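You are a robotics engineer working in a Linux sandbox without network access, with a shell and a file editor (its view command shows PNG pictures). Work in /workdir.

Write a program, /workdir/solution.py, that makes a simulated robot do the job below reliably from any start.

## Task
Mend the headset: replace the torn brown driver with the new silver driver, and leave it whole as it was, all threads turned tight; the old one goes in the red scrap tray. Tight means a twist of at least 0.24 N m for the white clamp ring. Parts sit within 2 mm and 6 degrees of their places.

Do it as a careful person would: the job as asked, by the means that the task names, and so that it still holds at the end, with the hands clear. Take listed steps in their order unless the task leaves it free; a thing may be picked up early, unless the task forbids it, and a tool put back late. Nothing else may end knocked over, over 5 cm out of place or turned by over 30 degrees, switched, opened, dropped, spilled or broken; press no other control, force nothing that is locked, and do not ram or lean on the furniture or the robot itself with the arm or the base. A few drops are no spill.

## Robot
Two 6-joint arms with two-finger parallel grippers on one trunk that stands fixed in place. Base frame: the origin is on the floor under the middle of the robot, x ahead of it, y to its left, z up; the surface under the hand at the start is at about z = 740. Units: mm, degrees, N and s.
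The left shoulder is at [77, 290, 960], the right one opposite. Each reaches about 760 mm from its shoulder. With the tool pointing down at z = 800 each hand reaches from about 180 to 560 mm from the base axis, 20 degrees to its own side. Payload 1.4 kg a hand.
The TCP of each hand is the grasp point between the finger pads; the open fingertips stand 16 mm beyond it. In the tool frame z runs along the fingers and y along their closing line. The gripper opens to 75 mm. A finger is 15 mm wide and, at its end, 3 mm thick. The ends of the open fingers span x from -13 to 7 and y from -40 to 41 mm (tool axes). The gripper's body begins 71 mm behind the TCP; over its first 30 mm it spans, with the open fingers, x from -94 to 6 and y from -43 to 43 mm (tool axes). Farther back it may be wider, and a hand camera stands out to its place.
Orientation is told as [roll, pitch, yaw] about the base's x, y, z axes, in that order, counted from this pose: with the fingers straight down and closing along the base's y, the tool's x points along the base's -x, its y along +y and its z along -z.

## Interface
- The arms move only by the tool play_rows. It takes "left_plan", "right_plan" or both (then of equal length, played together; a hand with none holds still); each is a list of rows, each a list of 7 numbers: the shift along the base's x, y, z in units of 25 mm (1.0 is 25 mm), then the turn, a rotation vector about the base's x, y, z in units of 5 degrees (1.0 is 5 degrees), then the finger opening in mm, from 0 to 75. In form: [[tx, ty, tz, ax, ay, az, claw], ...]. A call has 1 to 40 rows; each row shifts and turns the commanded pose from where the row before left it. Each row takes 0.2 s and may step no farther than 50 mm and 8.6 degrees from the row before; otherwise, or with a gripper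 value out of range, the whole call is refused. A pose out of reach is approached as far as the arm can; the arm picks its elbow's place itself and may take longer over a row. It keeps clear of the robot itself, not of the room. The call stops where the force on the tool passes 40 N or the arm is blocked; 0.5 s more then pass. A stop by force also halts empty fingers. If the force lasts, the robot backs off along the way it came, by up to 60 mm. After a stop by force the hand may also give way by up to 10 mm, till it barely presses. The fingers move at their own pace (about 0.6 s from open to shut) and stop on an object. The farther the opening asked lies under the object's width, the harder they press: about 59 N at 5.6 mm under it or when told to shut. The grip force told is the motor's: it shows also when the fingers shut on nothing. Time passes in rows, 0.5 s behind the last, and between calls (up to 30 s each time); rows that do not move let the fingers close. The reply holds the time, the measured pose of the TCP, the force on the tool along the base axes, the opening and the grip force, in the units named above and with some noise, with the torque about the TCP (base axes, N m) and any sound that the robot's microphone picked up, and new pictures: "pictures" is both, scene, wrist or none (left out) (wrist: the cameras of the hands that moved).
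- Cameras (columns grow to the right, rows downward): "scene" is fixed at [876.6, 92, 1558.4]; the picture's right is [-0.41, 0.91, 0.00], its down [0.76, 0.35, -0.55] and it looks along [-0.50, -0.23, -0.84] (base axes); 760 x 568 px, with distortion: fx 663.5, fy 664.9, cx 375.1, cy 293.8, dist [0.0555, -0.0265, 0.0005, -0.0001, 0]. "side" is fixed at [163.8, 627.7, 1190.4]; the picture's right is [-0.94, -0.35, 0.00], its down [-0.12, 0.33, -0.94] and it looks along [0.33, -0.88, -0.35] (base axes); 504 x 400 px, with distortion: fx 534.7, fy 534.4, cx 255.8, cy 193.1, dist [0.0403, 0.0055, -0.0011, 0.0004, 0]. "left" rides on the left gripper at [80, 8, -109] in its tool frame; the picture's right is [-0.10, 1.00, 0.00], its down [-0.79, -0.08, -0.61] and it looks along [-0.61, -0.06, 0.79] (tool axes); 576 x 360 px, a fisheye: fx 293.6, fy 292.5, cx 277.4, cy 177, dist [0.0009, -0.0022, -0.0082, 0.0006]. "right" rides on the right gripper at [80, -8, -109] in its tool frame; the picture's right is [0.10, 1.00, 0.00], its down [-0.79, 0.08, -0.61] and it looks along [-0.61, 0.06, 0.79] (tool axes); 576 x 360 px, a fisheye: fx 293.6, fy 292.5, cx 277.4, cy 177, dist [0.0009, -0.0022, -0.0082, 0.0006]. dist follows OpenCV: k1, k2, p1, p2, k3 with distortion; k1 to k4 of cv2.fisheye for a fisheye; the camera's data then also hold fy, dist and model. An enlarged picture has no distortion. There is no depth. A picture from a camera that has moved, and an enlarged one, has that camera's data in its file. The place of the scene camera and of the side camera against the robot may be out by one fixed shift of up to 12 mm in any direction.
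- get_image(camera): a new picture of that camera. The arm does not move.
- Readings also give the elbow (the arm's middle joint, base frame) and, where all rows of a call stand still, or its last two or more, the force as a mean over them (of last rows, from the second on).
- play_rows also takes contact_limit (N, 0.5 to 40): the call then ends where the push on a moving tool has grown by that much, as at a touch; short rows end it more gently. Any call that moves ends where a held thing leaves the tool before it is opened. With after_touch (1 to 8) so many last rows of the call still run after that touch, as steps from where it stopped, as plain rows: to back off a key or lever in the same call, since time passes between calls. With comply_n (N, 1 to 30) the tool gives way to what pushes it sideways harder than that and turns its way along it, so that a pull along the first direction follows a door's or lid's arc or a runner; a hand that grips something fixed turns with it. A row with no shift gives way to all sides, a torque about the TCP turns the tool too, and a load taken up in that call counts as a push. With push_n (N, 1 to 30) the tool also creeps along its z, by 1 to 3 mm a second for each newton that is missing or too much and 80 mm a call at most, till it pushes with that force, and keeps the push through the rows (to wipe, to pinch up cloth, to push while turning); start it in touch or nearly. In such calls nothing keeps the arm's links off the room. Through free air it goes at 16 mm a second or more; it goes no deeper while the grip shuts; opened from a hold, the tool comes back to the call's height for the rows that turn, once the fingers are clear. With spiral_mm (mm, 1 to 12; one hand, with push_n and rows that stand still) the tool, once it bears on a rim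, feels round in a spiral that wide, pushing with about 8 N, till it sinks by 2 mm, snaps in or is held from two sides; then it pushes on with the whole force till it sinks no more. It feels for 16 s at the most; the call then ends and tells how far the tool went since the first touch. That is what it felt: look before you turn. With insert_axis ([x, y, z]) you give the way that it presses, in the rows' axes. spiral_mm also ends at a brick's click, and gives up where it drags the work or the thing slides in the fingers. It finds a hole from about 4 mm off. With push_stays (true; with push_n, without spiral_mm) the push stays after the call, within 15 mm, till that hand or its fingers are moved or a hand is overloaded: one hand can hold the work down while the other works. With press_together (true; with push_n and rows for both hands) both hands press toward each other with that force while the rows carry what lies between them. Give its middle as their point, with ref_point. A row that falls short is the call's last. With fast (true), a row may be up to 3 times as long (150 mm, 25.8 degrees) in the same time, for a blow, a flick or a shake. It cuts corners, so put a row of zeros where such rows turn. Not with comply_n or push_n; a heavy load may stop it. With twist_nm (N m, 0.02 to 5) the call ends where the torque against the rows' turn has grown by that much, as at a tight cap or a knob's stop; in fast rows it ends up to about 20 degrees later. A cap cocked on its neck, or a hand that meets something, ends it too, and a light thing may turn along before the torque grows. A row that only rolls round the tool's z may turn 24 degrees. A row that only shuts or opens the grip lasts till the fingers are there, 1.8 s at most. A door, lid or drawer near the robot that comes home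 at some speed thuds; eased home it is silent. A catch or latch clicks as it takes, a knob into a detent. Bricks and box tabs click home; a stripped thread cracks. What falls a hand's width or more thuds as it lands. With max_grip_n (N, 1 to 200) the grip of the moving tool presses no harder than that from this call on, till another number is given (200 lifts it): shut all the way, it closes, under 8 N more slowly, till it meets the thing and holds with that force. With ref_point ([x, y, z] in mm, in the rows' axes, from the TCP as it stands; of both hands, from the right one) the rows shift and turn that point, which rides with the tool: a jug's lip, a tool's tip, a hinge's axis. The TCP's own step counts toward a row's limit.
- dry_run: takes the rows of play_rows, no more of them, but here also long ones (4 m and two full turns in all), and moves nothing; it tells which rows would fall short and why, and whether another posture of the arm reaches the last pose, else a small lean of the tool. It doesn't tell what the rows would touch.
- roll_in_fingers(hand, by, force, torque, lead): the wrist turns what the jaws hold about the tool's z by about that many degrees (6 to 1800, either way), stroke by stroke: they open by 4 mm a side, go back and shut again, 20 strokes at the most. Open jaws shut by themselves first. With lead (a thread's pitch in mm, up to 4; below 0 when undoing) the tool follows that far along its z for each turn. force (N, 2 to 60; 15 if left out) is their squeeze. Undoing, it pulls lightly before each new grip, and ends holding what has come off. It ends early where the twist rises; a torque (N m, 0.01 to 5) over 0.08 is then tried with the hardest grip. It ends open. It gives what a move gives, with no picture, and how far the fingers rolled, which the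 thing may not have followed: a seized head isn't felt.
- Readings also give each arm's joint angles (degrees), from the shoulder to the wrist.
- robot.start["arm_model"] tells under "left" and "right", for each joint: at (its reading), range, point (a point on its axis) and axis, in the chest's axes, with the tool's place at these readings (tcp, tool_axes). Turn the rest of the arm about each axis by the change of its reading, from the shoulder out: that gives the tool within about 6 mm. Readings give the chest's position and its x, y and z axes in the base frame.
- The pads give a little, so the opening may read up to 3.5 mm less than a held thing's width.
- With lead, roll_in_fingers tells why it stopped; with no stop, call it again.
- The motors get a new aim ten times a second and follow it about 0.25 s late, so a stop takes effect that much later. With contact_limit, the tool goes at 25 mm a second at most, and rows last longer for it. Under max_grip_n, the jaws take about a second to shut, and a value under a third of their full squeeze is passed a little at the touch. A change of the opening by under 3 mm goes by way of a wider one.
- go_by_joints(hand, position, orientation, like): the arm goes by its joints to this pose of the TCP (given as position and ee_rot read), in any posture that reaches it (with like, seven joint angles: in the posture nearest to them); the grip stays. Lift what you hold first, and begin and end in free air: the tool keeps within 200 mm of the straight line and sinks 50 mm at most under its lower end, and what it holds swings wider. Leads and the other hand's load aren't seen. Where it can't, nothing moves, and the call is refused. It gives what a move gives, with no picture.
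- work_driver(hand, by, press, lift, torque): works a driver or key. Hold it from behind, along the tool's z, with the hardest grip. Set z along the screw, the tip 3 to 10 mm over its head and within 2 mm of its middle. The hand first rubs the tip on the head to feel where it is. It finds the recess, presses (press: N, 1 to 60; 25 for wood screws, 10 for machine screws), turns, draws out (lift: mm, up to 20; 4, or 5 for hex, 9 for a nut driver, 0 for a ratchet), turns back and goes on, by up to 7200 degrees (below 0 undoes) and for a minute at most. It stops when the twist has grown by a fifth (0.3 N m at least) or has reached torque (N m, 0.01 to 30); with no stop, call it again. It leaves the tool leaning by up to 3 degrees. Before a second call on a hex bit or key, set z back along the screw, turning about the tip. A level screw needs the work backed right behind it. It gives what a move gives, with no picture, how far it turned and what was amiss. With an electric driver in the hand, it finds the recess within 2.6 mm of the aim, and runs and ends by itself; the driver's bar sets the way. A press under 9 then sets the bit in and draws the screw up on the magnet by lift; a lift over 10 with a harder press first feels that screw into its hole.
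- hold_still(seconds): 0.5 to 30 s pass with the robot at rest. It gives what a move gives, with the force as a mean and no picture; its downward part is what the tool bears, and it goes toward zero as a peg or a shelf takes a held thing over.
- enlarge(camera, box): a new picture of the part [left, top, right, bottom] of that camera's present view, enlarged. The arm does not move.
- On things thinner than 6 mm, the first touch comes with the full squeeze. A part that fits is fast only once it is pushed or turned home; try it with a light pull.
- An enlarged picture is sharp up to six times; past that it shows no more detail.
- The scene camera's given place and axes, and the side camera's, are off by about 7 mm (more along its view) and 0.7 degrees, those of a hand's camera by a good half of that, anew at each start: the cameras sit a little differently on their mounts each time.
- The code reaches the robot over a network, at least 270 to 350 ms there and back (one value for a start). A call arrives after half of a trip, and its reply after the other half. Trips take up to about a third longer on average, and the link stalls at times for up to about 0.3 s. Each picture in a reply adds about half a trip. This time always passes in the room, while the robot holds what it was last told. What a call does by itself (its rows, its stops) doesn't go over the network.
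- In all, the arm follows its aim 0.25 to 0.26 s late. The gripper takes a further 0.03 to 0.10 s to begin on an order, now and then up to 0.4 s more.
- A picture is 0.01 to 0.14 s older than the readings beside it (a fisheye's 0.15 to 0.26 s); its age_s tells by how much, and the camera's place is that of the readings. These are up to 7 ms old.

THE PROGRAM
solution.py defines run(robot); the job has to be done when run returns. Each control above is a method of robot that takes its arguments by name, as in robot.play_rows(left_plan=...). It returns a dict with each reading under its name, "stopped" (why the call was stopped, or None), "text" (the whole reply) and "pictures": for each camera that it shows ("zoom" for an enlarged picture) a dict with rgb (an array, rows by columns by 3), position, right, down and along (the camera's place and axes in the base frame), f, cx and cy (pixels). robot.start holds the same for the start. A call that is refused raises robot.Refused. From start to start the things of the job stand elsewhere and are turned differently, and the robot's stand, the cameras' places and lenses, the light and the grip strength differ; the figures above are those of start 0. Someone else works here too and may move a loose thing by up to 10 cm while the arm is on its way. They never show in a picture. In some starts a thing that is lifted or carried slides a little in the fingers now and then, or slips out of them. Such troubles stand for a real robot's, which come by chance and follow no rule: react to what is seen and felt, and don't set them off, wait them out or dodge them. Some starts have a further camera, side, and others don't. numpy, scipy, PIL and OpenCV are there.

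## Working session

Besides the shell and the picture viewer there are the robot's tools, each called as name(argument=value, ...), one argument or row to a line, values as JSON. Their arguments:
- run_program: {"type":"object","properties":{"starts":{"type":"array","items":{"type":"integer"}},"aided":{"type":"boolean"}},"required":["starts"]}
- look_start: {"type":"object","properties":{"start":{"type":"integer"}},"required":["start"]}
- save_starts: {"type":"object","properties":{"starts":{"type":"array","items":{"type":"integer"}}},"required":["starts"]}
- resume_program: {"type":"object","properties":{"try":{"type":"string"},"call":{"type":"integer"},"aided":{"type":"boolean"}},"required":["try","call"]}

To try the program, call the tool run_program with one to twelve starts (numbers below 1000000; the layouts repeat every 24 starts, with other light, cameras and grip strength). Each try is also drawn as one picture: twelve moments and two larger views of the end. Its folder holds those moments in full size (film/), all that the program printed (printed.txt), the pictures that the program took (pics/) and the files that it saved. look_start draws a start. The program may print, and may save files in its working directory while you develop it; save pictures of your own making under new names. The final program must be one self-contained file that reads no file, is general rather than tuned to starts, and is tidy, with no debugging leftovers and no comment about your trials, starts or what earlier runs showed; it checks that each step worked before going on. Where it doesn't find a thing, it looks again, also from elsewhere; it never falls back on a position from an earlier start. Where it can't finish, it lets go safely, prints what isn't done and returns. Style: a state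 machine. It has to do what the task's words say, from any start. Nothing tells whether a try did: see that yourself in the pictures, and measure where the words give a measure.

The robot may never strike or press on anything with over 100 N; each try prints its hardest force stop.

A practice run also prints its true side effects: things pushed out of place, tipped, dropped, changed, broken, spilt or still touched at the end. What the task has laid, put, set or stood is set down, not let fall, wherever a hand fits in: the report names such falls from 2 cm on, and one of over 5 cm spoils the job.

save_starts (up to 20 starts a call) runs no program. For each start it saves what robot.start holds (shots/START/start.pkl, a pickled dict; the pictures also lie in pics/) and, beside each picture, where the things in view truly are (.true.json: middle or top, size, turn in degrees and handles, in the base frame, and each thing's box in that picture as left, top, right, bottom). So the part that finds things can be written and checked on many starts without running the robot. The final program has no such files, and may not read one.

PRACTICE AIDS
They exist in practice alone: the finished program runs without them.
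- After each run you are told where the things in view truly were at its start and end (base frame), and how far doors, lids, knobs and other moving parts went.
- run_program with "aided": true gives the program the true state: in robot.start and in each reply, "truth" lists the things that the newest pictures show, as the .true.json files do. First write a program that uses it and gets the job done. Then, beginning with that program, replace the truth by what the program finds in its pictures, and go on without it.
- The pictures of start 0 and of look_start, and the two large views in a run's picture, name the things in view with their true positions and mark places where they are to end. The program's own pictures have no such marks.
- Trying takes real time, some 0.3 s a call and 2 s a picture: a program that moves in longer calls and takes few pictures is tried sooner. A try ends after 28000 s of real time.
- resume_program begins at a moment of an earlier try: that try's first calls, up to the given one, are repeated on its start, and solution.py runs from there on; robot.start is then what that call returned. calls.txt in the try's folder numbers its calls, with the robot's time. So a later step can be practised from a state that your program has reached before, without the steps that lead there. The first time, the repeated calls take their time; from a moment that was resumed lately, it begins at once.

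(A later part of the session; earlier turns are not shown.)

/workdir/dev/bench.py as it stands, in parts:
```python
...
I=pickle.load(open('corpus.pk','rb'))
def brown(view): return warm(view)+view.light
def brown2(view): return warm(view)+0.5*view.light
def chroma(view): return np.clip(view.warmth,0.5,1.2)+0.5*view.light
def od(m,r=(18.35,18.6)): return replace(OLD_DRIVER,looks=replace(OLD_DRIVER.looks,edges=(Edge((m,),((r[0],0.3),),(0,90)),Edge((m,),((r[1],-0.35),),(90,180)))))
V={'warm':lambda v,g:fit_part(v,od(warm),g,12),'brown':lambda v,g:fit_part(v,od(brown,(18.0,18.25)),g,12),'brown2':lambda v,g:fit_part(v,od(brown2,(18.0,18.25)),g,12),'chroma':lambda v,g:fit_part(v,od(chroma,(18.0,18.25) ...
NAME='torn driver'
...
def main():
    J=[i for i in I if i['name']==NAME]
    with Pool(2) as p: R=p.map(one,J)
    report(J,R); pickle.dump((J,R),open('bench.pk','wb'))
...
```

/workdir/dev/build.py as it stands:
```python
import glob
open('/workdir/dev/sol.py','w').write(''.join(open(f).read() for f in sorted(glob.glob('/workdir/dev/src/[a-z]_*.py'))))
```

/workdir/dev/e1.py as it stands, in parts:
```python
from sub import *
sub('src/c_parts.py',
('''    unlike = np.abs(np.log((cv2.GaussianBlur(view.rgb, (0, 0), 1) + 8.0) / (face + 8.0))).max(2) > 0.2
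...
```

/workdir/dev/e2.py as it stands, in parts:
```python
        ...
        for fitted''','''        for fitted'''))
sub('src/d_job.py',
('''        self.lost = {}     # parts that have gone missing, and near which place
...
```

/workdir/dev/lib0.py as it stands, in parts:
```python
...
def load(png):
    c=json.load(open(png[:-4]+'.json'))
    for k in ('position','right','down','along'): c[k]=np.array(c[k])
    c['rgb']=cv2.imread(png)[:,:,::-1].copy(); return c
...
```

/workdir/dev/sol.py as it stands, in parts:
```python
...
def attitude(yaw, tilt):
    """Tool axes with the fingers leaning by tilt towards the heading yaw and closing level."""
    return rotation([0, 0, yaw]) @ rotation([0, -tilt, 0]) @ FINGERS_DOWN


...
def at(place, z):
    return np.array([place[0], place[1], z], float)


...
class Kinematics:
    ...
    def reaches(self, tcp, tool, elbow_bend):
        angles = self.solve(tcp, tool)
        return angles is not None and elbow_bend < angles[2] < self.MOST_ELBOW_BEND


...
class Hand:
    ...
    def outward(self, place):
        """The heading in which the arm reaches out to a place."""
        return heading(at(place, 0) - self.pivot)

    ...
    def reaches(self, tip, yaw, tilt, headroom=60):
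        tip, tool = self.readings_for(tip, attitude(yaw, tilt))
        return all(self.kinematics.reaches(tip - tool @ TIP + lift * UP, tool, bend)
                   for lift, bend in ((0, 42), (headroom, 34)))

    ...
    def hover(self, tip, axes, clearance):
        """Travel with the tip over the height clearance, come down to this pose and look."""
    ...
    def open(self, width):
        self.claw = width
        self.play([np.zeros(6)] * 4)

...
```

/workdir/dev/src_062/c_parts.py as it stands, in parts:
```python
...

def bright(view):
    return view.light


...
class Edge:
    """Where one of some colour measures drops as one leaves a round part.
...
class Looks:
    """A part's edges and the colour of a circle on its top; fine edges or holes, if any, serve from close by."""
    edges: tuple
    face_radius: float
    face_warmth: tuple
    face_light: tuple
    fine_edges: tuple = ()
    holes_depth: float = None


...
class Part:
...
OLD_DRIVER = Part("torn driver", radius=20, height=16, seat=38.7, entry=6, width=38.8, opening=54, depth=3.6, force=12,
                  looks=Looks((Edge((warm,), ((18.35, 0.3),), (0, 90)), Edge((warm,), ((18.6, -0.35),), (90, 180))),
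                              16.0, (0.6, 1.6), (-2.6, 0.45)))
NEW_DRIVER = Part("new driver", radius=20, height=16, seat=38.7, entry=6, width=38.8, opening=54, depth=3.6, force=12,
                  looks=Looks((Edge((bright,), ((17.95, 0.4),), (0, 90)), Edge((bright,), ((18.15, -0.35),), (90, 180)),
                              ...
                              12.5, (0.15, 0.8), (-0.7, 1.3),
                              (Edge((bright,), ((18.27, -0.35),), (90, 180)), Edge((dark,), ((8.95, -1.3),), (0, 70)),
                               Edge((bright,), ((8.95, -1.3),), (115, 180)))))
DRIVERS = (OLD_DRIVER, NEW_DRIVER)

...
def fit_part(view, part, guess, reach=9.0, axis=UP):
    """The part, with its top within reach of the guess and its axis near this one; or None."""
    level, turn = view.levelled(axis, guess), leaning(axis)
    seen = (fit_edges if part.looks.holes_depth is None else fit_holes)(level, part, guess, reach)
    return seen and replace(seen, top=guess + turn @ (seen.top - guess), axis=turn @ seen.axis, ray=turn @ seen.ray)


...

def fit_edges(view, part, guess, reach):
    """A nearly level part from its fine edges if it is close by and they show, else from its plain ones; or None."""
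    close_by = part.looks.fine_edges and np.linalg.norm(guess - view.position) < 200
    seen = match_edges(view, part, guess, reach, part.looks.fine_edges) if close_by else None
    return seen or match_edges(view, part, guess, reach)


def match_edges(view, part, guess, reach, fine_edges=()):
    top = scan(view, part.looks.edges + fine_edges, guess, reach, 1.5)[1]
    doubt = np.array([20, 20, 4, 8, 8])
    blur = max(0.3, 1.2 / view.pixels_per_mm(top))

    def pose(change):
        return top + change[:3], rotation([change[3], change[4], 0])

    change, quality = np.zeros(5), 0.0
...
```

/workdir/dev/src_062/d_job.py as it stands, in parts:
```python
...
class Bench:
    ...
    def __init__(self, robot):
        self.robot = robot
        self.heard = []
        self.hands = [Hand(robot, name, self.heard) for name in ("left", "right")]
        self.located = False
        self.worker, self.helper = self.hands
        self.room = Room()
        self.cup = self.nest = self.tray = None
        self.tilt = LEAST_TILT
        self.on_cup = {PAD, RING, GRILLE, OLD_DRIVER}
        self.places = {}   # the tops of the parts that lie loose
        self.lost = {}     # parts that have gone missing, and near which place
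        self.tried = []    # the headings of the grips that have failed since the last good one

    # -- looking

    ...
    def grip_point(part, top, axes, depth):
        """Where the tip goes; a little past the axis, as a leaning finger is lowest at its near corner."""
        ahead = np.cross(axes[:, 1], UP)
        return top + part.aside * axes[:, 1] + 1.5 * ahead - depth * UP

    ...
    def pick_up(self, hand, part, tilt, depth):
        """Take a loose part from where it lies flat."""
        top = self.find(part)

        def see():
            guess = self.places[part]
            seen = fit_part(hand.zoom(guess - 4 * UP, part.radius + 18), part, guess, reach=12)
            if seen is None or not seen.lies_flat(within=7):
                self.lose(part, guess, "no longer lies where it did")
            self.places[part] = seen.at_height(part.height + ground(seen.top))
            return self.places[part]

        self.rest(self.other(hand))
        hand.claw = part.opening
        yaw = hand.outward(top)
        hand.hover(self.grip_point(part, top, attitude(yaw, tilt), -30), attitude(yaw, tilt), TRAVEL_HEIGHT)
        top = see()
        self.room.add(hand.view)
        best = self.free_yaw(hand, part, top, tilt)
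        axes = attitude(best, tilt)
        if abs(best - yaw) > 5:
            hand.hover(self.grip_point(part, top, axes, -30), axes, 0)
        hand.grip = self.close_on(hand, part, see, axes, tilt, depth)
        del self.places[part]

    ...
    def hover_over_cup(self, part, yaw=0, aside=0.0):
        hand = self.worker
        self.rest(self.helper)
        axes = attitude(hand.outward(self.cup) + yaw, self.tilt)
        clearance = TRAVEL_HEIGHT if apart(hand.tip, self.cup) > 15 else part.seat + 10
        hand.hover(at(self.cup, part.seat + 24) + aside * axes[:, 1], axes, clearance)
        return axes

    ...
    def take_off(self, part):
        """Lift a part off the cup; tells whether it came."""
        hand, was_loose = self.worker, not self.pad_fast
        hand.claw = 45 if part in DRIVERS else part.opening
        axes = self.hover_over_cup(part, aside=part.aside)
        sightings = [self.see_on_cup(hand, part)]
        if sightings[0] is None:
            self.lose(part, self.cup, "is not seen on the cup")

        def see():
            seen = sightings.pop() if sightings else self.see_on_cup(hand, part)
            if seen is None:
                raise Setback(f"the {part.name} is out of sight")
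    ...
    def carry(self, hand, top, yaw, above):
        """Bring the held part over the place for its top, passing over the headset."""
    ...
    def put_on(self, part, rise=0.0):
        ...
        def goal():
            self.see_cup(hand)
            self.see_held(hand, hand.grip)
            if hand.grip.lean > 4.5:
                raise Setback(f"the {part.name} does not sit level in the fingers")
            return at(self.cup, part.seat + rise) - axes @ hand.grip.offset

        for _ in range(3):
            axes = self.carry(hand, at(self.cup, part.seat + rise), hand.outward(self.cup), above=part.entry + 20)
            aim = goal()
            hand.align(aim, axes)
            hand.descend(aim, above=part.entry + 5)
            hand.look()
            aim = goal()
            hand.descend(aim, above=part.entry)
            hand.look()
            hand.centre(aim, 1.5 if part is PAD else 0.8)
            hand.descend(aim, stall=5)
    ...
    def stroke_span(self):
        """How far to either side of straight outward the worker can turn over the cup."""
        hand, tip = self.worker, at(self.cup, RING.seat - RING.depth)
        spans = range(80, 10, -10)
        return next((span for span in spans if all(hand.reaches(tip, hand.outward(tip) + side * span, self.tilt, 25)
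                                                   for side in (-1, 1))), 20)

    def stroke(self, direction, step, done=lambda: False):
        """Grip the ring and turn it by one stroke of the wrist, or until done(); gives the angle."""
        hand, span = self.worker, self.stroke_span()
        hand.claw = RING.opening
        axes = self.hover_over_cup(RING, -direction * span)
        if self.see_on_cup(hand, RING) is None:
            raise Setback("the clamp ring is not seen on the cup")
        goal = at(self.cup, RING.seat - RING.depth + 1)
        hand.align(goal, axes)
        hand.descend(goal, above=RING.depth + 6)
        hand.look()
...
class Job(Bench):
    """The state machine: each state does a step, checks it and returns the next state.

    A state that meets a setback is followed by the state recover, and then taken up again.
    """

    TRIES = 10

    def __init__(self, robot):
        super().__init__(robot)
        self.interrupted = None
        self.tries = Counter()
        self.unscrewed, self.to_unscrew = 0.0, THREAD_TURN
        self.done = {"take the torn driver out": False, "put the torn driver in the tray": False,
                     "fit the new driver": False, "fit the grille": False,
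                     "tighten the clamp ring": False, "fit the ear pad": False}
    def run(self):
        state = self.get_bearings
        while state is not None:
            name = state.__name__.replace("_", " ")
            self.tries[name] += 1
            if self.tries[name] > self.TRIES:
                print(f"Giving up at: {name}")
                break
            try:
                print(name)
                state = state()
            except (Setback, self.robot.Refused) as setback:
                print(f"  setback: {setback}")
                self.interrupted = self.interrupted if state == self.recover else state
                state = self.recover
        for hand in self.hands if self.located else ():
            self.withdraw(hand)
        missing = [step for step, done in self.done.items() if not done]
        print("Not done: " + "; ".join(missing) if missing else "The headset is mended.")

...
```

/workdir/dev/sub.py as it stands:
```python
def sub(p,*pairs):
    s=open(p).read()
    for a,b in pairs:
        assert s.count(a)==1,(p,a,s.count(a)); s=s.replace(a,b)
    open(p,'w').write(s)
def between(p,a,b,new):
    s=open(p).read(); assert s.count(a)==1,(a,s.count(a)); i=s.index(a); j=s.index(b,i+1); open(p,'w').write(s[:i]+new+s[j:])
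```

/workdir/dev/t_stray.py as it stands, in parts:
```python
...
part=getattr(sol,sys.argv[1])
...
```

```bash
cd /workdir/dev; cat src/a_base.py; cat dbg.py; cat wrap.py
```

```text
"""Replace the torn driver of a one-ear headset.

All places are given in the mat's frame: origin in the middle of the teal mat, x away from the
robot, y along the mat to the left, z up, in mm.  The arms' own readings are several millimetres
and degrees off, so each hand finds its true pose from the mat's grid and finds the parts in the
same picture.  The job itself is the state machine in class Job.
"""
import copy
import re
from collections import Counter
from contextlib import ExitStack, contextmanager, suppress
from dataclasses import dataclass, replace

import cv2
import numpy as np
from scipy.ndimage import map_coordinates
from scipy.optimize import least_squares
from scipy.spatial.transform import Rotation

UP = np.array([0.0, 0.0, 1.0])
FINGERS_DOWN = np.diag([-1.0, 1.0, -1.0])
CIRCLE = np.array([[np.cos(angle), np.sin(angle), 0] for angle in np.radians(range(0, 360, 10))])

MAT_HALF = np.array([156.0, 396.0])
MAT_THICKNESS = 12.0
TABLE_HEIGHT = 740.0
GRID_PITCH = 50


class Setback(Exception):
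    """A step did not work out; the state machine looks again and retries."""


class GripLost(Setback):
    """A move ended because the held thing left the fingers."""


# ---------------------------------------------------------------- geometry

def rotation(vector):
    """Rotation matrix of a rotation vector in degrees."""
    return Rotation.from_rotvec(vector, degrees=True).as_matrix()


def rotation_vector(matrix):
    return Rotation.from_matrix(matrix).as_rotvec(degrees=True)


def attitude(yaw, tilt):
    """Tool axes with the fingers leaning by tilt towards the heading yaw and closing level."""
    return rotation([0, 0, yaw]) @ rotation([0, -tilt, 0]) @ FINGERS_DOWN


def leaning(axis):
    """The least rotation that takes the vertical to this axis."""
    return rotation(np.degrees(np.cross(UP, axis)) / np.sinc(np.arccos(min(1.0, axis[2])) / np.pi))


def heading(vector):
    return float(np.degrees(np.arctan2(vector[1], vector[0])))


def wrap(angle):
    return (angle + 180) % 360 - 180


def at(place, z):
    return np.array([place[0], place[1], z], float)


def apart(a, b=(0.0, 0.0)):
    """Level distance between two places."""
    return float(np.hypot(a[0] - b[0], a[1] - b[1]))


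def ground(place):
    """Height of the surface at a place: the mat, or the table beside it."""
    return 0.0 if np.all(np.abs(place[:2]) < MAT_HALF + 4) else -MAT_THICKNESS


def robust(residuals):
    """Residuals for least_squares that give outliers little weight."""
    return np.sign(residuals) * np.sqrt(np.log1p(residuals ** 2))


class Kinematics:
    """The arm's model, to tell which poses it reaches with room to spare."""

    JOINTS = [0, 1, 3, 4, 5, 6]
    WEIGHTS = np.array([1, 1, 1, 3, 3, 3])   # of a pose's millimetres and degrees
    LIMIT_MARGIN = 5
    MOST_ELBOW_BEND = 146

    def __init__(self, start, name):
        model = start["arm_model"][name]
        chest = np.array(start["chest position"])
        self.rest = np.array(model["at"])[self.JOINTS]
        self.points = np.array(model["point"])[self.JOINTS] + chest
        self.axes = np.array(model["axis"])[self.JOINTS]
        self.axes /= np.linalg.norm(self.axes, axis=1, keepdims=True)
        self.tcp = np.array(model["tcp"]) + chest
        self.tool = Rotation.from_matrix(np.array(model["tool_axes"]).T).as_matrix()
        limits = np.array(model["range"], float)[self.JOINTS]
        self.low, self.high = limits[:, 0] + self.LIMIT_MARGIN, limits[:, 1] - self.LIMIT_MARGIN

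    def forward(self, angles):
        turn, shift, axes, points = np.eye(3), np.zeros(3), [], []
        steps = rotation(self.axes * (angles - self.rest)[:, None])
        for axis, point, step in zip(self.axes, self.points, steps):
            axes.append(turn @ axis)
            points.append(turn @ point + shift)
            shift = turn @ (point - step @ point) + shift
            turn = turn @ step
        tcp = turn @ self.tcp + shift
        jacobian = (self.WEIGHTS * np.c_[np.radians(np.cross(axes, tcp - points)), axes]).T
        return tcp, turn @ self.tool, jacobian

    def solve(self, tcp, tool):
        """The joint angles for a pose, or None if there are none well within the limits."""
        angles = self.rest.copy()
        for _ in range(30):
            now, now_tool, jacobian = self.forward(angles)
            error = self.WEIGHTS * np.r_[tcp - now, rotation_vector(tool @ now_tool.T)]
            if np.linalg.norm(error) < 0.5:
                return angles if np.all((angles > self.low) & (angles < self.high)) else None
            step = jacobian.T @ np.linalg.solve(jacobian @ jacobian.T + 0.03 * np.eye(6), error)
            angles += step * min(1, 20 / np.abs(step).max())
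            angles[2], angles[4] = max(angles[2], 15), max(angles[4], 8)
        return None

    def reaches(self, tcp, tool, elbow_bend):
        angles = self.solve(tcp, tool)
        return angles is not None and elbow_bend < angles[2] < self.MOST_ELBOW_BEND


# ---------------------------------------------------------------- pictures

class View:
    """A picture with its lens, the camera's pose and two colour measures.

    warmth is log(red / the mean of green and blue) and light is log(red), both counted from the
    mat's colour.  Warmth hardly changes in shadow: 0 on the mat, about 0.4 on anything grey.
    """

    def __init__(self, picture, mat_colour=None):
        self.rgb = picture["rgb"]
        self.focal = np.array([picture["f"], picture.get("fy", picture["f"])])
        self.centre = np.array([picture["cx"], picture["cy"]])
        self.fisheye = picture.get("model") == "fisheye"
        self.dist = picture.get("dist")
        axes = np.c_[picture["right"], picture["down"], picture["along"]]
        self.axes = Rotation.from_matrix(axes).as_matrix()
        self.position = np.array(picture["position"], float)
        logs = np.log(cv2.GaussianBlur(self.rgb.astype(np.float32), (0, 0), 0.8) + 4)
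        self.warmth = logs[..., 0] - (logs[..., 1] + logs[..., 2]) / 2
        if mat_colour is None:
            teal = (self.warmth < min(-0.2, np.percentile(self.warmth, 8) + 0.15)) & (self.rgb[..., 1] > 60)
            mat_colour = np.median(logs[teal], axis=0) if teal.any() else np.log([115, 180, 178])
        self.mat_colour = mat_colour
        self.warmth -= mat_colour[0] - (mat_colour[1] + mat_colour[2]) / 2
        self.light = logs[..., 0] - mat_colour[0]
        self.clear = np.ones_like(self.light)
        self.images = {}

    def measured(self, measure):
        if measure not in self.images:
            self.images[measure] = measure(self)
        return self.images[measure]

    @property
    def mat(self):
        return (self.warmth < 0.16) & (self.light > -1.0) & (self.clear > 0)

    @property
    def bare(self):
        """The mat less its rims and less thin dark things, which take on its colour."""
        thin = cv2.morphologyEx(self.light, cv2.MORPH_BLACKHAT, np.ones((15, 15))) > 0.3
        return cv2.erode((self.mat & ~thin).astype(np.uint8), np.ones((3, 3)))

    def posed(self, axes, position):
        view = copy.copy(self)
        view.axes, view.position = axes, position
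        return view

    def nudged(self, change):
        """The view with the camera turned by change[:3] and shifted by change[3:]."""
        return self.posed(rotation(change[:3]) @ self.axes, self.position + change[3:])

    def levelled(self, axis, point):
        """The view turned about a point, so that a thing with this axis seems to lie level."""
        back = leaning(axis).T
        return self.posed(back @ self.axes, point + back @ (self.position - point))

    def project(self, points):
        local = (np.asarray(points, float) - self.position) @ self.axes
        across, depth = local[..., :2], local[..., 2]
        if self.fisheye:
            radius = np.linalg.norm(across, axis=-1)
            angle = np.minimum(np.arctan2(radius, depth), 1.5)
            scale = angle * np.polyval([*self.dist[::-1], 1], angle ** 2) / np.maximum(radius, 1e-9)
        else:
            scale = 1 / np.maximum(depth, 1e-3)
            if self.dist is not None:
                square = np.minimum((across ** 2).sum(-1) * scale ** 2, 1)
                scale = scale * np.polyval([self.dist[4], self.dist[1], self.dist[0], 1], square)
        return self.centre + self.focal * across * scale[..., None]

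    def rays(self, pixels):
        flat = (np.asarray(pixels, float) - self.centre) / self.focal
        if self.fisheye:
            angle = radius = np.linalg.norm(flat, axis=-1)
            for _ in range(6):
                angle = radius / np.polyval([*self.dist[::-1], 1], angle ** 2)
            flat = flat * (np.tan(angle) / np.maximum(radius, 1e-9))[..., None]
        rays = np.concatenate([flat, np.ones_like(flat[..., :1])], axis=-1) @ self.axes.T
        return rays / np.linalg.norm(rays, axis=-1, keepdims=True)

    def on_plane(self, pixels, z):
        rays = self.rays(pixels)
        return self.position + rays * ((z - self.position[2]) / np.minimum(rays[..., 2:], -0.05))

    def pixels_per_mm(self, point):
        return self.focal[0] / np.linalg.norm(point - self.position)

    def hide(self, points):
        """Mark the outline of these points as hidden."""
        hull = cv2.convexHull(np.clip(self.project(points), -5000, 5000).astype(np.int32))
        cv2.fillConvexPoly(self.clear, hull, 0)


def sample(image, pixels):
    """Values of an image at fractional pixels; 0 outside it."""
    return map_coordinates(np.asarray(image, np.float32), [pixels[..., 1], pixels[..., 0]], order=1)


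def line_normals(view, points, directions):
    """Pixels of these points, the picture's step for 1 mm along each line, and the lines' normals."""
    pixels = view.project(points)
    steps = view.project(points + directions) - pixels
    normals = np.c_[-steps[:, 1], steps[:, 0]] / (np.linalg.norm(steps, axis=1, keepdims=True) + 1e-9)
    return pixels, steps, normals


def plane_points(xs, ys, z):
    x, y = np.meshgrid(xs, ys, indexing="ij")
    return np.dstack([x, y, np.full(x.shape, float(z))])


# ---------------------------------------------------------------- the mat

POSE_DOUBT = np.array([3.0, 3.0, 3.0, 12.0, 12.0, 12.0])


def best_rectangle(evidence, half, middle, reach, cell):
    """Mean evidence, axes and middle of the level rectangle that covers the most evidence."""
    square = plane_points(*[np.arange(-reach, reach, cell)] * 2, 0)
    window = tuple(int(side / cell) * 2 + 1 for side in half[::-1])
    best = (-np.inf, None, None)
    for yaw in range(-90, 90, 3):
        axes = rotation([0, 0, yaw])
        points = middle + square @ axes.T
        cover = cv2.blur(evidence(points), window, borderType=cv2.BORDER_CONSTANT)
        if cover.max() > best[0]:
            best = (cover.max(), axes, points[np.unravel_index(cover.argmax(), cover.shape)])
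    return best


def find_mat(views):
    """Rough axes and origin of the mat in the base frame, from views posed in the base frame."""
    votes = [np.where(view.mat, 1.0, np.where(view.light > 0, -0.4, 0.0)) for view in views]

    def evidence(points):
        return np.clip(sum(sample(vote, view.project(points)) for vote, view in zip(votes, views)), -0.4, 1)

    score, axes, origin = best_rectangle(evidence, MAT_HALF, np.array([400, 0, TABLE_HEIGHT + MAT_THICKNESS]), 750, 8)
    if score < 0.25:
        raise Setback("the mat is not in view")
    return axes, origin


def fit_mat_outline(view):
    """The view, posed so that the mat's border lies where the picture shows it."""
    mat = cv2.morphologyEx(view.mat.astype(np.uint8), cv2.MORPH_OPEN, np.ones((3, 3)))
    outlines = [c[::2, 0] for c in cv2.findContours(mat, cv2.RETR_EXTERNAL, cv2.CHAIN_APPROX_NONE)[0] if len(c) > 60]
    if not outlines:
        return view
    pixels = np.vstack(outlines).astype(float)
    soft = cv2.GaussianBlur(mat.astype(np.float32), (0, 0), 2)
    outward = -np.c_[sample(cv2.Sobel(soft, -1, 1, 0), pixels), sample(cv2.Sobel(soft, -1, 0, 1), pixels)]
    outward /= np.linalg.norm(outward, axis=1, keepdims=True) + 1e-9
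    table = (view.warmth > 0.2) & (view.light > -0.1)
    border = np.all([sample(table, pixels + step * outward) > 0.5 for step in (3, 9)], axis=0)
    border &= sample(view.mat, pixels + 16 * outward) < 0.5
    pixels = (pixels + 0.5 * outward)[border]

    def residuals(change, scale):
        moved = view.nudged(change)
        points = moved.on_plane(pixels, 0)
        slant = view.focal[0] * moved.position[2] / ((points - moved.position) ** 2).sum(1)
        return np.r_[robust(np.max(np.abs(points[:, :2]) - MAT_HALF, axis=1) * slant / scale), change / POSE_DOUBT]

    change = np.zeros(6)
    for scale in (20, 8, 3, 1.5):
        change = least_squares(residuals, change, args=(scale,), x_scale=POSE_DOUBT, max_nfev=20).x
    return view.nudged(change)


def grid_samples():
    lines_x, lines_y = [np.arange(-(half - 10) // GRID_PITCH + 1, (half - 10) // GRID_PITCH + 1) * GRID_PITCH
                        for half in MAT_HALF]
    along_y = plane_points(lines_x, np.arange(-385, 386, 6), 0).reshape(-1, 3)
    along_x = plane_points(np.arange(-147, 148, 6), lines_y, 0).reshape(-1, 3)
    return np.vstack([along_y, along_x]), np.repeat([[0, 1.0, 0], [1.0, 0, 0]], [len(along_y), len(along_x)], axis=0)


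GRID_POINTS, GRID_DIRECTIONS = grid_samples()


def fit_mat_grid(view, windows):
    """The view posed by the mat's grid lines, and the number of line pieces that agree with it.

    In each pass the lines are sought within so many pixels of where the pose so far puts them.
    """
    mat = cv2.erode(view.mat.astype(np.uint8), np.ones((5, 5)), borderValue=0).astype(np.float32)
    grey = np.log(cv2.GaussianBlur(view.rgb.astype(np.float32) @ np.float32([0.55, 0.3, 0.15]), (0, 0), 0.7) + 4)
    change, agreeing = np.zeros(6), 0
    for window in windows:
        moved = view.nudged(change)
        pixels, steps, normals = line_normals(moved, GRID_POINTS, GRID_DIRECTIONS)
        to_next_line = moved.project(GRID_POINTS + GRID_PITCH * GRID_DIRECTIONS[:, [1, 0, 2]]) - pixels
        free = np.abs((to_next_line * normals).sum(1)) > 2.5 * window
        for side in (-1, 0, 1):
            free &= sample(mat, pixels + side * min(window, 6) * normals) > 0.9
        if free.sum() < 30:
            continue
        points, pixels, steps, normals = GRID_POINTS[free], pixels[free], steps[free], normals[free]
        offsets = np.linspace(-window, window, 2 * max(12, int(window)) + 1)
        across = pixels[:, None] + offsets[:, None] * normals[:, None]
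        flank = (np.maximum(2.5, 0.9 * np.linalg.norm(steps, axis=1))[:, None] * normals)[:, None]
        along = np.linspace(-6, 6, 11)[:, None, None, None] * steps[:, None]
        left, middle, right = [sample(grey, across + side * flank + along).mean(0) for side in (-1, 0, 1)]
        ridge = (middle - (left + right) / 2) * (middle > np.maximum(left, right) + 0.005) * (sample(mat, across) > 0.9)
        peak = ridge.argmax(1)
        found = (peak > 0) & (peak < len(offsets) - 1)
        points, normals = points[found], normals[found]
        seen = pixels[found] + offsets[peak[found], None] * normals

        def residuals(change, scale):
            misses = ((view.nudged(change).project(points) - seen) * normals).sum(1)
            return np.r_[robust(misses / scale), change / POSE_DOUBT]

        for scale in (window / 4, max(0.35, window / 14)):
            fit = least_squares(residuals, change, args=(scale,), x_scale=POSE_DOUBT, max_nfev=25)
            change = fit.x
        agreeing = int((np.abs(fit.fun[:-6]) < 1).sum())
    return view.nudged(change), agreeing

"""development hooks: log calls and keep the posed views"""
import pickle,numpy as np,cv2,time
np.set_printoptions(precision=1,suppress=True,linewidth=220)
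class Count:
    def __init__(s,robot,n=0): s._r=robot; s.n=n; s.start=robot.start; s.Refused=robot.Refused; s.last=robot.start; s.truth={}
    def __getattr__(s,k):
        f=getattr(s._r,k)
        def g(**a):
            s.n+=1; r=f(**a); s.last=r
            if 'heard' in r.get('text',''): print(f'    [{s.n}] HEARD',repr(r.get('heard')))
            if r.get('stopped'): print(f'    [{s.n}] STOPPED',r['stopped'])
            if 'reach' in r.get('text','') or r.get('stopped'): print('    TEXT',r['text'].replace('\n',' | ')[:1200])
            for t in r.get('truth') or []: s.truth[t['name']]=(s.n,t)
            return r
        return g
def keep(v,name,**extra):
    d={k:getattr(v,k) for k in ('focal','centre','fisheye','dist','axes','position','mat_colour')}; d.update(extra)
    d['png']=cv2.imencode('.png',v.rgb[:,:,::-1])[1]; d['clear']=cv2.imencode('.png',v.clear.astype(np.uint8))[1]; pickle.dump(d,open(name+'.pkl','wb'))
def load(sol,f):
    d=pickle.load(open(f,'rb')); A=d['axes']
    p=dict(rgb=cv2.imdecode(d['png'],1)[:,:,::-1].copy(),f=d['focal'][0],fy=d['focal'][1],cx=d['centre'][0],cy=d['centre'][1],model='fisheye' if d['fisheye'] else None,dist=d['dist'],right=A[:,0],down=A[:,1],along=A[:,2],position=d['position'])
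    v=sol.View(p,d['mat_colour']); v.clear=cv2.imdecode(d['clear'],0).astype(np.float32); v.info={k:d[k] for k in d if k not in('png','clear')}; return v
def install(sol,verbose=True):
    H=sol.Hand; look,zoom,desc,loc=H.look,H.zoom,H.descend,H.localise; grid=sol.fit_mat_grid; ns=[]
    def grid2(v,w): r=grid(v,w); ns.append(r[1]); return r
    def rp(s): return sol.Rotation.from_matrix(s.axes@sol.FINGERS_DOWN).as_euler('xyz',degrees=True)
    def loc2(s,v,**k):
        old=s.tip; ns.clear(); ok=loc(s,v,**k)
        if verbose or not ok: print(f"    [{s.robot.n}] look {s.name[0]} {'' if ok else 'FAILED' if s.over_mat else 'side'} tip={s.tip} rpy={rp(s)} jump={s.tip-old} n={ns} w={s.opening}")
        keep(s.view,f'v{s.robot.n:04d}w',tip=s.tip,tool=s.axes,opening=s.opening); return ok
    def zoom2(s,p,r):
        v=zoom(s,p,r); keep(v,f'v{s.robot.n:04d}z',tip=s.tip,tool=s.axes,opening=s.opening,point=np.array(p)); return v
    def desc2(s,g,*a,**k):
        n=s.robot.n; ok=desc(s,g,*a,**k)
        if verbose: print(f"    [{s.robot.n}] descend {a} {k} ok={ok} steps={s.robot.n-n} tip-goal={s.tip-g}")
        return ok
    shut=H.shut; fp=sol.fit_part; fc=sol.fit_cup
    def shut2(s,f):
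        t=s.tip; shut(s,f); print(f"    [{s.robot.n}] shut {f} w={s.opening} moved={s.tip-t} lag={s.lag}")
    def fp2(v,part,g,*a,**k):
        r=fp(v,part,g,*a,**k)
        if len(a)<2: show('',part,g,r)
        return r
    fs=sol.fit_stray
    def fs2(v,part,g,*a):
        t=time.time(); r=fs(v,part,g,*a); show(f'* {time.time()-t:.0f}s',part,g,r); return r
    sol.fit_stray=fs2; sol.Bench.close_on.__defaults__=(2.5,fp2)
    def show(tag,part,g,r):
        print(f"      fit{tag} {part.name}: guess={np.array(g)}",f"top={r.top} at_h={r.at_height(g[2])} lean={r.lean:.1f}{f'@{sol.heading(r.axis):.0f}'*(r.lean>4)} q={r.quality:.2f}" if r else None)
    def fc2(v,g):
        r=fc(v,g); print("      cup",r); return r
    stroke=sol.Bench.stroke
    def stroke2(s,d,step,done=lambda:False):
        tw=[]
        def done2(): tw.append(round(s.worker.twist,2)); return done()
        a=stroke(s,d,step,done2); print(f'    [{s.robot.n}] stroke {d} angle={a:.0f} twists={tw}'); return a
    sol.Bench.stroke=stroke2
    def look2(s):
        n=s.robot.n; r=look(s)
        if s.robot.n>n+1: print(f'    [{s.robot.n}] relook x{s.robot.n-n}')
        return r
    H.look=look2
    H.shut=shut2; sol.fit_part=fp2; sol.fit_cup=fc2
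    H.localise,H.zoom,H.descend=loc2,zoom2,desc2; sol.fit_mat_grid=grid2
class Tee:
    """full log to a file; only the states and setbacks to the console"""
    def __init__(s,out,name): s.out=out; s.f=open(name,'w'); s.buf=''
    def write(s,t):
        s.f.write(t); s.f.flush(); s.buf+=t
        while '\n' in s.buf:
            l,s.buf=s.buf.split('\n',1)
            if not l.startswith('    '): s.out.write(l+'\n')
    def flush(s): s.out.flush()
    def close(s): s.f.close()
STATES='recover get_bearings loosen_pad take_pad_off unscrew_ring take_ring_off take_grille_off take_old_driver_out scrap_old_driver check_tray fit_new_driver fit_grille set_ring_on tighten_ring undo_ring fit_pad'.split()
PARTS='PAD RING GRILLE OLD_DRIVER NEW_DRIVER'.split()
def save_job(sol,job,f):
    class P(pickle.Pickler):
        def persistent_id(s,o):
            if isinstance(o,Count): return 'robot'
            if isinstance(o,sol.Part): return next((k for k in PARTS if getattr(sol,k) is o),None) or 'U%d'%[u.upright for u in sol.UPTURNED].index(o.upright)
            if isinstance(o,sol.View): return 'view'
    gb=job.__dict__.pop('get_bearings',None)
    P(open(f,'wb')).dump(job)
def load_job(sol,f,rb):
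    class U(pickle.Unpickler):
        def persistent_load(s,k): return rb if k=='robot' else None if k=='view' else sol.UPTURNED[int(k[1])] if k[0]=='U' else getattr(sol,k)
    job=U(open(f,'rb')).load()
    for h in job.hands: h.read(rb.start) if f'{h.name}_position' in rb.start else None
    job.__dict__.setdefault('tried',[])
    for h in job.hands: h.side=1 if h.name=='left' else -1; h.over_mat=True
    return job
def hook_states(sol):
    import functools
    def wrap(name):
        f=getattr(sol.Job,name)
        @functools.wraps(f)
        def g(s):
            save_job(sol,s,f'job_{s.robot.n:04d}_{name}.pk'); print(f'    == {name} at call {s.robot.n}, t={s.robot.last.get("t")}, real {time.strftime("%H:%M:%S")}'); return f(s)
        setattr(sol.Job,name,g)
    for n in STATES:
        if hasattr(sol.Job,n): wrap(n)
def main(sol,robot,resume=None,body=None):
    import sys,glob,traceback
    out=sys.stdout; sys.stdout=Tee(out,'log.txt'); install(sol); hook_states(sol)
    try:
        if resume is None: sol.run(Count(robot))
        else:
            f=glob.glob(f'/workdir/runs/{resume[0]}/job_{resume[1]:04d}_*.pk')[-1]; rb=Count(robot,resume[1]); job=load_job(sol,f,rb)
            if body: body(job)
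            else: job.get_bearings=getattr(job,f.split('job_')[1][5:-3]); job.run()
    finally: sys.stdout.close(); sys.stdout=out

def inject(sol,p,seed=None):
    """practice only: let the held part go at a random point of a carry"""
    rng=np.random.default_rng(seed); play=sol.Hand.play
    def play2(s,steps,**o):
        if s.grip and s.claw==0 and len(steps)>=4 and sol.apart(np.sum(steps,0))>50 and rng.random()<p:
            k=int(rng.integers(0,max(1,len(steps)-3))); st=steps[:k+4]; part=s.grip.part
            rows=[[*(x[:3]/25).tolist(),*(x[3:]/5).tolist(),0.0 if i<k else part.width+12] for i,x in enumerate(st)]
            s.read(s.robot.play_rows(**{f'{s.name}_plan':rows})); s.regain_aim(); s.claw=0
            r=play(s,[np.zeros(6)]*6,pictures='both')
            names={'ear pad':'pad','clamp ring':'ring','grille':'grille','torn driver':'driver','new driver':'driver'}
            print(f'  INJECTED drop of {part.name} in row {k}/{len(steps)} at call {s.robot.n}')
            for t in r.get('truth') or []:
                if names[part.name] in t['name']: print('    TRUTH',{k:v for k,v in t.items() if k not in('box','handles')})
            raise sol.GripLost('injected')
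        return play(s,steps,**o)
    sol.Hand.play=play2
import sys; sys.path.insert(0,'/workdir/dev')
import sol,dbg
def run(robot): dbg.main(sol,robot)
```

```bash
cd /workdir/dev; cp -r src src_063; cat > e5.py <<'E'
from sub import *
sub('src/c_parts.py',
('''def bright(view):''','''def brown(view):
    return np.clip(view.warmth, 0.55, 1.3) + 0.25 * view.light


def bright(view):'''),
('''    """A part's edges and the colour of a circle on its top; fine edges or holes, if any, serve from close by."""''',
 '''    """A part's edges and the colour of a circle on its top; holes or sets of fine edges serve from close by."""'''),
('''                  looks=Looks((Edge((warm,), ((18.35, 0.3),), (0, 90)), Edge((warm,), ((18.6, -0.35),), (90, 180))),
''','''                  looks=Looks((Edge((brown,), ((18.12, 0.3),), (0, 90)), Edge((brown,), ((18.37, -0.35),), (90, 180))),
'''),
('''NEW_DRIVER = Part("new driver"''','''FAR_SILVER_EDGES = (Edge((bright,), ((18.27, -0.35),), (90, 180)), Edge((bright,), ((8.95, -1.3),), (115, 180)))
NEW_DRIVER = Part("new driver"'''),
('''                              (Edge((bright,), ((18.27, -0.35),), (90, 180)), Edge((dark,), ((8.95, -1.3),), (0, 70)),
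                               Edge((bright,), ((8.95, -1.3),), (115, 180)))))
''','''                              (FAR_SILVER_EDGES + (Edge((dark,), ((8.95, -1.3),), (0, 70)),),
                               FAR_SILVER_EDGES + (Edge((dark, bright), ((8.95, -1.3),), (0, 70)),
                                                   Edge((bright,), ((18.2, 0.4),), (0, 60))))))
'''))
between('src/c_parts.py','def fit_edges(','def match_edges(','''def fit_edges(view, part, guess, reach):
    """A nearly level part, or None; close by from the first set of fine edges that fits well, else from plain ones."""
    seen = None
    for fine_edges in part.looks.fine_edges if np.linalg.norm(guess - view.position) < 200 else ():
        if seen is None or seen.quality < 0.8:
            seen = match_edges(view, part, guess, reach, fine_edges) or seen
    return seen or match_edges(view, part, guess, reach)


''')
sub('src/d_job.py',
('''        self.tried = []    # the headings of the grips that have failed since the last good one
''','''        self.tried = []    # the headings of the grips that have failed since the last good one
        self.veer = 0      # by how much a step that is tried again turns away from its usual heading
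'''),
('''        yaw = hand.outward(top)
        hand.hover(self.grip_point(part, top, attitude(yaw, tilt), -30)''','''        yaw = hand.outward(top) + self.veer * hand.reaches(top, hand.outward(top) + self.veer, tilt, 40)
        hand.hover(self.grip_point(part, top, attitude(yaw, tilt), -30)'''),
('''self.hover_over_cup(part, aside=part.aside)''','''self.hover_over_cup(part, self.veer, part.aside)'''),
('''            axes = self.carry(hand, at(self.cup, part.seat + rise), hand.outward(self.cup), above=part.entry + 20)
''','''            yaw = hand.outward(self.cup) + self.veer
            axes = self.carry(hand, at(self.cup, part.seat + rise), yaw, above=part.entry + 20)
'''),
('''hand, span = self.worker, self.stroke_span()''','''hand, span = self.worker, max(self.stroke_span() - abs(self.veer), 20)'''),
('''    TRIES = 10
''','''    VEERS = (0, 0, 20, -20, 10, -10, 0, 20, -20, 0)   # one for each try that a state is given
'''),
('''            self.tries[name] += 1
            if self.tries[name] > self.TRIES:
                print(f"Giving up at: {name}")
                break
''','''            if self.tries[name] == len(self.VEERS):
                print(f"Giving up at: {name}")
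                break
            self.veer = self.VEERS[self.tries[name]]
            self.tries[name] += 1
'''))
E
python3 e5.py && python3 build.py && awk 'length>120' sol.py; grep -n TRIES sol.py
cat > b4.py <<'E'
import bench
from bench import *
for P in (OLD_DRIVER,NEW_DRIVER):
    bench.NAME=P.name; bench.V={'now':lambda v,g,P=P:fit_part(v,P,g,12)}; main()
    J,R=pickle.load(open('bench.pk','rb'))
    for i,r in zip(J,R):
        x=r['now']
        if not x or x[1]>2.5: print(i['file'][8:-4],i['state'],i['guess'],round(i['dist']),i['held'],x and np.round(x[1:3],2),i['old'] and i['old'][1])
E
time OMP_NUM_THREADS=1 python3 b4.py; cat t_stray.py t_search.py
```

```text
mat  now      n=127 none=5 lean [0.5 0.8 1.  8.6] z [13.4 14.2 15.2 15.9 16.1] q [ 95.8  97.2  98.6 100. ] bias 0.4
cup  now      n=116 none=2 lean [0.3 0.8 1.4 4. ] z [38.7 38.8 39.2 39.7 40. ] q [ 97.2  97.8  98.6 100. ] bias 0.2
held now      n=109 none=0 lean [1.  1.8 2.3 7.7] z [13.3 13.8 37.4 39.5 40.1] q [78.9 85.9 89.8 96.6] bias 0.9
far  now      n=33 none=19 lean [2.6 5.4 7.7 9.1] z [16.5 16.5 31.5 40.4 40.6] q [65.3 65.3 65.7 93.1] bias -2.6
043_start26/v0380z take_old_driver_out [60.6 30.6 39.7] 164 False None None
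043_start31/v0510z take_old_driver_out [62.  30.6 39.7] 157 False None None
043_start31/v0515z scrap_old_driver [-132.5 -262.5   16. ] 542 False [9.2 1. ] 8.5
043_start31/v0519z scrap_old_driver [-131.1 -265.7   16. ] 167 False [8.6 1. ] 8.9
043_start31/v0529z scrap_old_driver [-132.3 -262.8   16. ] 158 False [7.9 1. ] 7.1
043_start31/v0540z scrap_old_driver [-132.3 -263.    16. ] 145 True [7.7 1. ] 7.1
043_start47/v0477z scrap_old_driver [ 25.  192.5  16. ] 739 False [5.4 0.7] None
043_start47/v0483z scrap_old_driver [ 25. 190.  16.] 616 False [2.5 0.8] 10.0
043_start47/v0490z scrap_old_driver [ 26.2 191.9  16. ] 176 False None None
043_start47/v0500z scrap_old_driver [ 25.  192.5  16. ] 740 False [5.4 0.7] None
043_start47/v0505z scrap_old_driver [   5. -200.   16.] 467 False None None
043_start47/v0509z scrap_old_driver [   0. -195.   16.] 508 False None None
043_start47/v0514z scrap_old_driver [ 22.5 222.5  16. ] 291 False None None
043_start47/v0517z scrap_old_driver [ 20. 225.  16.] 359 False None None
043_start47/v0520z scrap_old_driver [ 25.  212.5  16. ] 317 False None None
043_start47/v0525z scrap_old_driver [ 22.5 215.   16. ] 366 False None None
043_start47/v0529z scrap_old_driver [ 25.  192.5  16. ] 568 False [2.6 0.9] None
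043_start47/v0539z scrap_old_driver [ 20. 190.  16.] 658 False [2.7 0.9] 5.2
043_start47/v0543z scrap_old_driver [ 22.5 220.   16. ] 428 False None None
043_start47/v0545z scrap_old_driver [ 25.  192.5  16. ] 740 False [5.3 0.7] None
043_start47/v0550z scrap_old_driver [  32.5 -290.    16. ] 552 False None None
043_start47/v0553z scrap_old_driver [   0. -195.   16.] 509 False None None
043_start47/v0558z scrap_old_driver [ 22.5 222.5  16. ] 292 False None None
043_start47/v0561z scrap_old_driver [ 22.5 225.   16. ] 361 False None None
043_start47/v0564z scrap_old_driver [ 25.  212.5  16. ] 315 False None None
043_start47/v0569z scrap_old_driver [ 22.5 212.5  16. ] 365 False None None
043_start47/v0573z scrap_old_driver [ 25.  192.5  16. ] 567 False [2.6 0.9] 4.5
043_start47/v0580z scrap_old_driver [ 21.9 184.3  16. ] 176 False None None
043_start47/v0588z scrap_old_driver [ 22.5 220.   16. ] 430 False None None
043_start47/v0590z scrap_old_driver [ 22.5 192.5  16. ] 737 False [5.4 0.7] None
043_start47/v0597z scrap_old_driver [   2.5 -195.    16. ] 509 False None None
043_start47/v0602z scrap_old_driver [ 22.5 222.5  16. ] 290 False None None
043_start47/v0605z scrap_old_driver [ 20. 225.  16.] 359 False None None
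043_start47/v0608z scrap_old_driver [ 25.  212.5  16. ] 316 False None None
043_start47/v0613z scrap_old_driver [ 22.5 212.5  16. ] 365 False None None
043_start47/v0617z scrap_old_driver [ 25.  192.5  16. ] 568 False [2.5 0.9] None
043_start47/v0630z scrap_old_driver [ 26.5 191.6  16. ] 176 False None None
052_start82/v0394z scrap_old_driver [-108.2 -123.2   16. ] 172 False None None
056_start118/v0567z take_old_driver_out [64.  31.2 39.7] 163 False [4. 1.] 4.4
056_start118/v0573z take_old_driver_out [63.9 31.  39.7] 156 False [3.6 1. ] 4.2
056_start118/v0582z take_old_driver_out [65.3 30.5 39.5] 150 True [3.8 0.9] 5.2
063_start143/v0453z scrap_old_driver [-108.4 -132.3   16. ] 163 False None None
mat  now      n=283 none=5 lean [0.4 1.4 1.8 3.6] z [12.6 14.4 15.9 16.6 16.9] q [71.1 83.3 90.  97.8] bias -0.3
cup  now      n=61 none=0 lean [0.2 4.3 6.1 6.2] z [38.7 38.8 39.  40.4 40.5] q [ 84.4  93.6  94.4 100. ] bias 0.0
held now      n=292 none=0 lean [0.7 1.9 3.3 6. ] z [14.3 14.8 39.8 68.3 71.2] q [ 76.6  92.5  98.8 100. ] bias -0.2
far  now      n=62 none=12 lean [0.5 1.9 2.  2.3] z [11.5 12.8 18.2 22.3 23.7] q [73.6 74.1 75.  81.2] bias -0.2
043_start31/v0566z fit_new_driver [ 50.  192.5  16. ] 749 False None None
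043_start31/v0570z fit_new_driver [ 45. 205.  16.] 380 False None None
043_start35/v0407z fit_new_driver [-92.5 142.5  16. ] 324 False None None
043_start38/v0489z fit_new_driver [-75.  222.5  16. ] 368 False None None
043_start40/v0638z fit_new_driver [ 42.5 332.5  16. ] 435 False None None
043_start44/v0616z fit_new_driver [63.7 28.9 39.7] 166 False [6.2 1. ] 6.2
043_start44/v0620z fit_new_driver [63.6 28.8 39.7] 164 False [6.1 1. ] 6.1
043_start44/v0625z fit_new_driver [63.5 28.8 39.7] 160 False [6.2 1. ] 6.2
043_start44/v0635z fit_new_driver [62.2 29.6 40. ] 148 True [6. 1.] 6.0
043_start46/v0715z fit_new_driver [ 37.5 210.   16. ] 435 False None None
052_start72/v0415z fit_new_driver [ -12.1 -148.2   16. ] 166 False None None
052_start74/v0424z fit_new_driver [50.  67.5 16. ] 677 False None None
052_start75/v0790z fit_new_driver [  17.7 -153.1   16. ] 142 True [3.3 1. ] 3.3
052_start76/v0411z fit_new_driver [  75.  -202.5   16. ] 451 False None None
052_start76/v0550z fit_new_driver [62.4 29.7 39.7] 163 False [3.9 1. ] 3.9
052_start76/v0554z fit_new_driver [62.3 29.6 39.7] 163 False [3.9 0.8] 3.9
052_start76/v0558z fit_new_driver [62.5 29.7 39.7] 166 False [3.8 1. ] 3.8
052_start76/v0562z fit_new_driver [62.4 29.7 39.7] 161 False [3.9 1. ] 3.9
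052_start76/v0569z fit_new_driver [62.4 29.6 39.7] 154 False [4. 1.] 4.0
052_start76/v0587z fit_new_driver [62.8 29.4 40.2] 144 True [4.9 1. ] 4.9
052_start77/v0551z fit_new_driver [56.2 34.  53.6] 150 True [4.2 1. ] 4.1
052_start77/v0559z fit_new_driver [59.4 30.1 50.1] 150 True [4.4 1. ] 4.4
052_start77/v0584z fit_new_driver [61.3 30.2 39.6] 150 True [4.4 1. ] 4.4
052_start77/v0592z fit_new_driver [60.6 30.6 39.7] 167 False [4.3 1. ] 4.3
052_start77/v0596z fit_new_driver [60.4 30.4 39.7] 168 False [4.4 0.9] 4.4
052_start77/v0600z fit_new_driver [60.6 30.5 39.7] 166 False [4.4 1. ] 4.4
052_start77/v0604z fit_new_driver [60.5 30.4 39.7] 163 False [4.3 1. ] 4.3
052_start77/v0610z fit_new_driver [60.4 30.4 39.7] 159 False [4.3 1. ] 4.3
052_start77/v0623z fit_new_driver [61.  30.2 40.3] 147 True [4.9 1. ] 4.9
052_start79/v0409z fit_new_driver [ 180.  -212.5   16. ] 553 False None None
052_start79/v0474z fit_new_driver [  90.6 -152.7   16. ] 157 False [2.7 1. ] 2.7
052_start80/v0475z fit_new_driver [  38.7 -146.1   16. ] 167 False None None
052_start81/v0450z fit_new_driver [ 133.2 -197.4   16. ] 161 False None None
052_start82/v0560z fit_new_driver [65.2 23.4 61.4] 147 True [3.5 1. ] 3.5
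052_start91/v0418z fit_new_driver [  69.9 -242.7   16. ] 169 False None None
056_start114/v0536z fit_new_driver [  14.7 -169.3   16. ] 175 False None None
056_start118/v0706z fit_new_driver [ 140.7 -249.9   16. ] 150 True [2.6 1. ] 2.6
056_start118/v0813z fit_new_driver [63.7 31.6 39.4] 149 True [2.8 1. ] 2.8
062_start123/v0464z fit_new_driver [65.5 24.4 58.8] 136 True [3.4 1. ] 3.4
062_start125/v0491z fit_new_driver [63.8 28.2 40.7] 143 True [3.5 1. ] 3.5
062_start125/v0505z fit_new_driver [59.5 29.9 63.2] 143 True [2.8 1. ] 2.8
062_start125/v0511z fit_new_driver [59.9 29.9 48.8] 143 True [2.8 1. ] 2.8
062_start125/v0537z fit_new_driver [61.2 29.9 39.9] 143 True [2.6 1. ] 2.6
062_start136/v0541z fit_new_driver [37.5 -2.5 16. ] 591 False None None
063_start122/v0434z fit_new_driver [47.5 65.  16. ] 671 False None None
063_start134/v0547z fit_new_driver [-107.5  100.    16. ] 608 False None None
063_start139/v0428z fit_new_driver [  71.  -242.9   16. ] 173 False [3.6 0.9] 3.6
import sol,dbg,sys,time,numpy as np
np.set_printoptions(precision=1,suppress=True)
part=getattr(sol,sys.argv[1])
for f in sys.argv[2:]:
    v=dbg.load(sol,f'/workdir/runs/{f}.pkl'); t=time.time()
    if f.endswith('w'):
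        H=part.height+np.array([4,20,36])
        print(f,'level',sol.search(v,part.looks,H[:1],sol.LEVEL)[:4]); print('   any',sol.search(v,part.looks,H,sol.ANY_LEAN)[:5],f'{time.time()-t:.1f}s')
    else:
        r=sol.fit_part(v,part,v.info['point'],15,sol.ANY_LEAN); print(f,v.info['point'],r and (r.top,round(r.lean),round(sol.heading(r.axis)),round(r.quality,2)),f'{time.time()-t:.1f}s')
import sol,dbg,sys,numpy as np,cv2,glob
from sol import *
from multiprocessing import Pool
np.set_printoptions(precision=0,suppress=True,linewidth=200)
def one(f):
    view=dbg.load(sol,f)
    pl=search(view,HEADSET_LOOKS,PAD.seat)
    return f[14:],view.info['tip'],[(p[:2],round(float(scan(view,HEADSET_LOOKS.edges,p,0,2.5)[0]),2)) for p in pl[:6]],scan(view,HEADSET_LOOKS.edges,np.array([62,30,57.7]),6,2.5),face_matches(view,HEADSET_LOOKS,np.array([62,30,57.7]))
fs=sorted(sum([glob.glob(f'/workdir/runs/{r}/v001[01]w.pkl') for r in sys.argv[1:]],[]))
for r in Pool().map(one,fs): print(*r)
real	0m19.266s
user	0m33.768s
sys	0m2.840s
```

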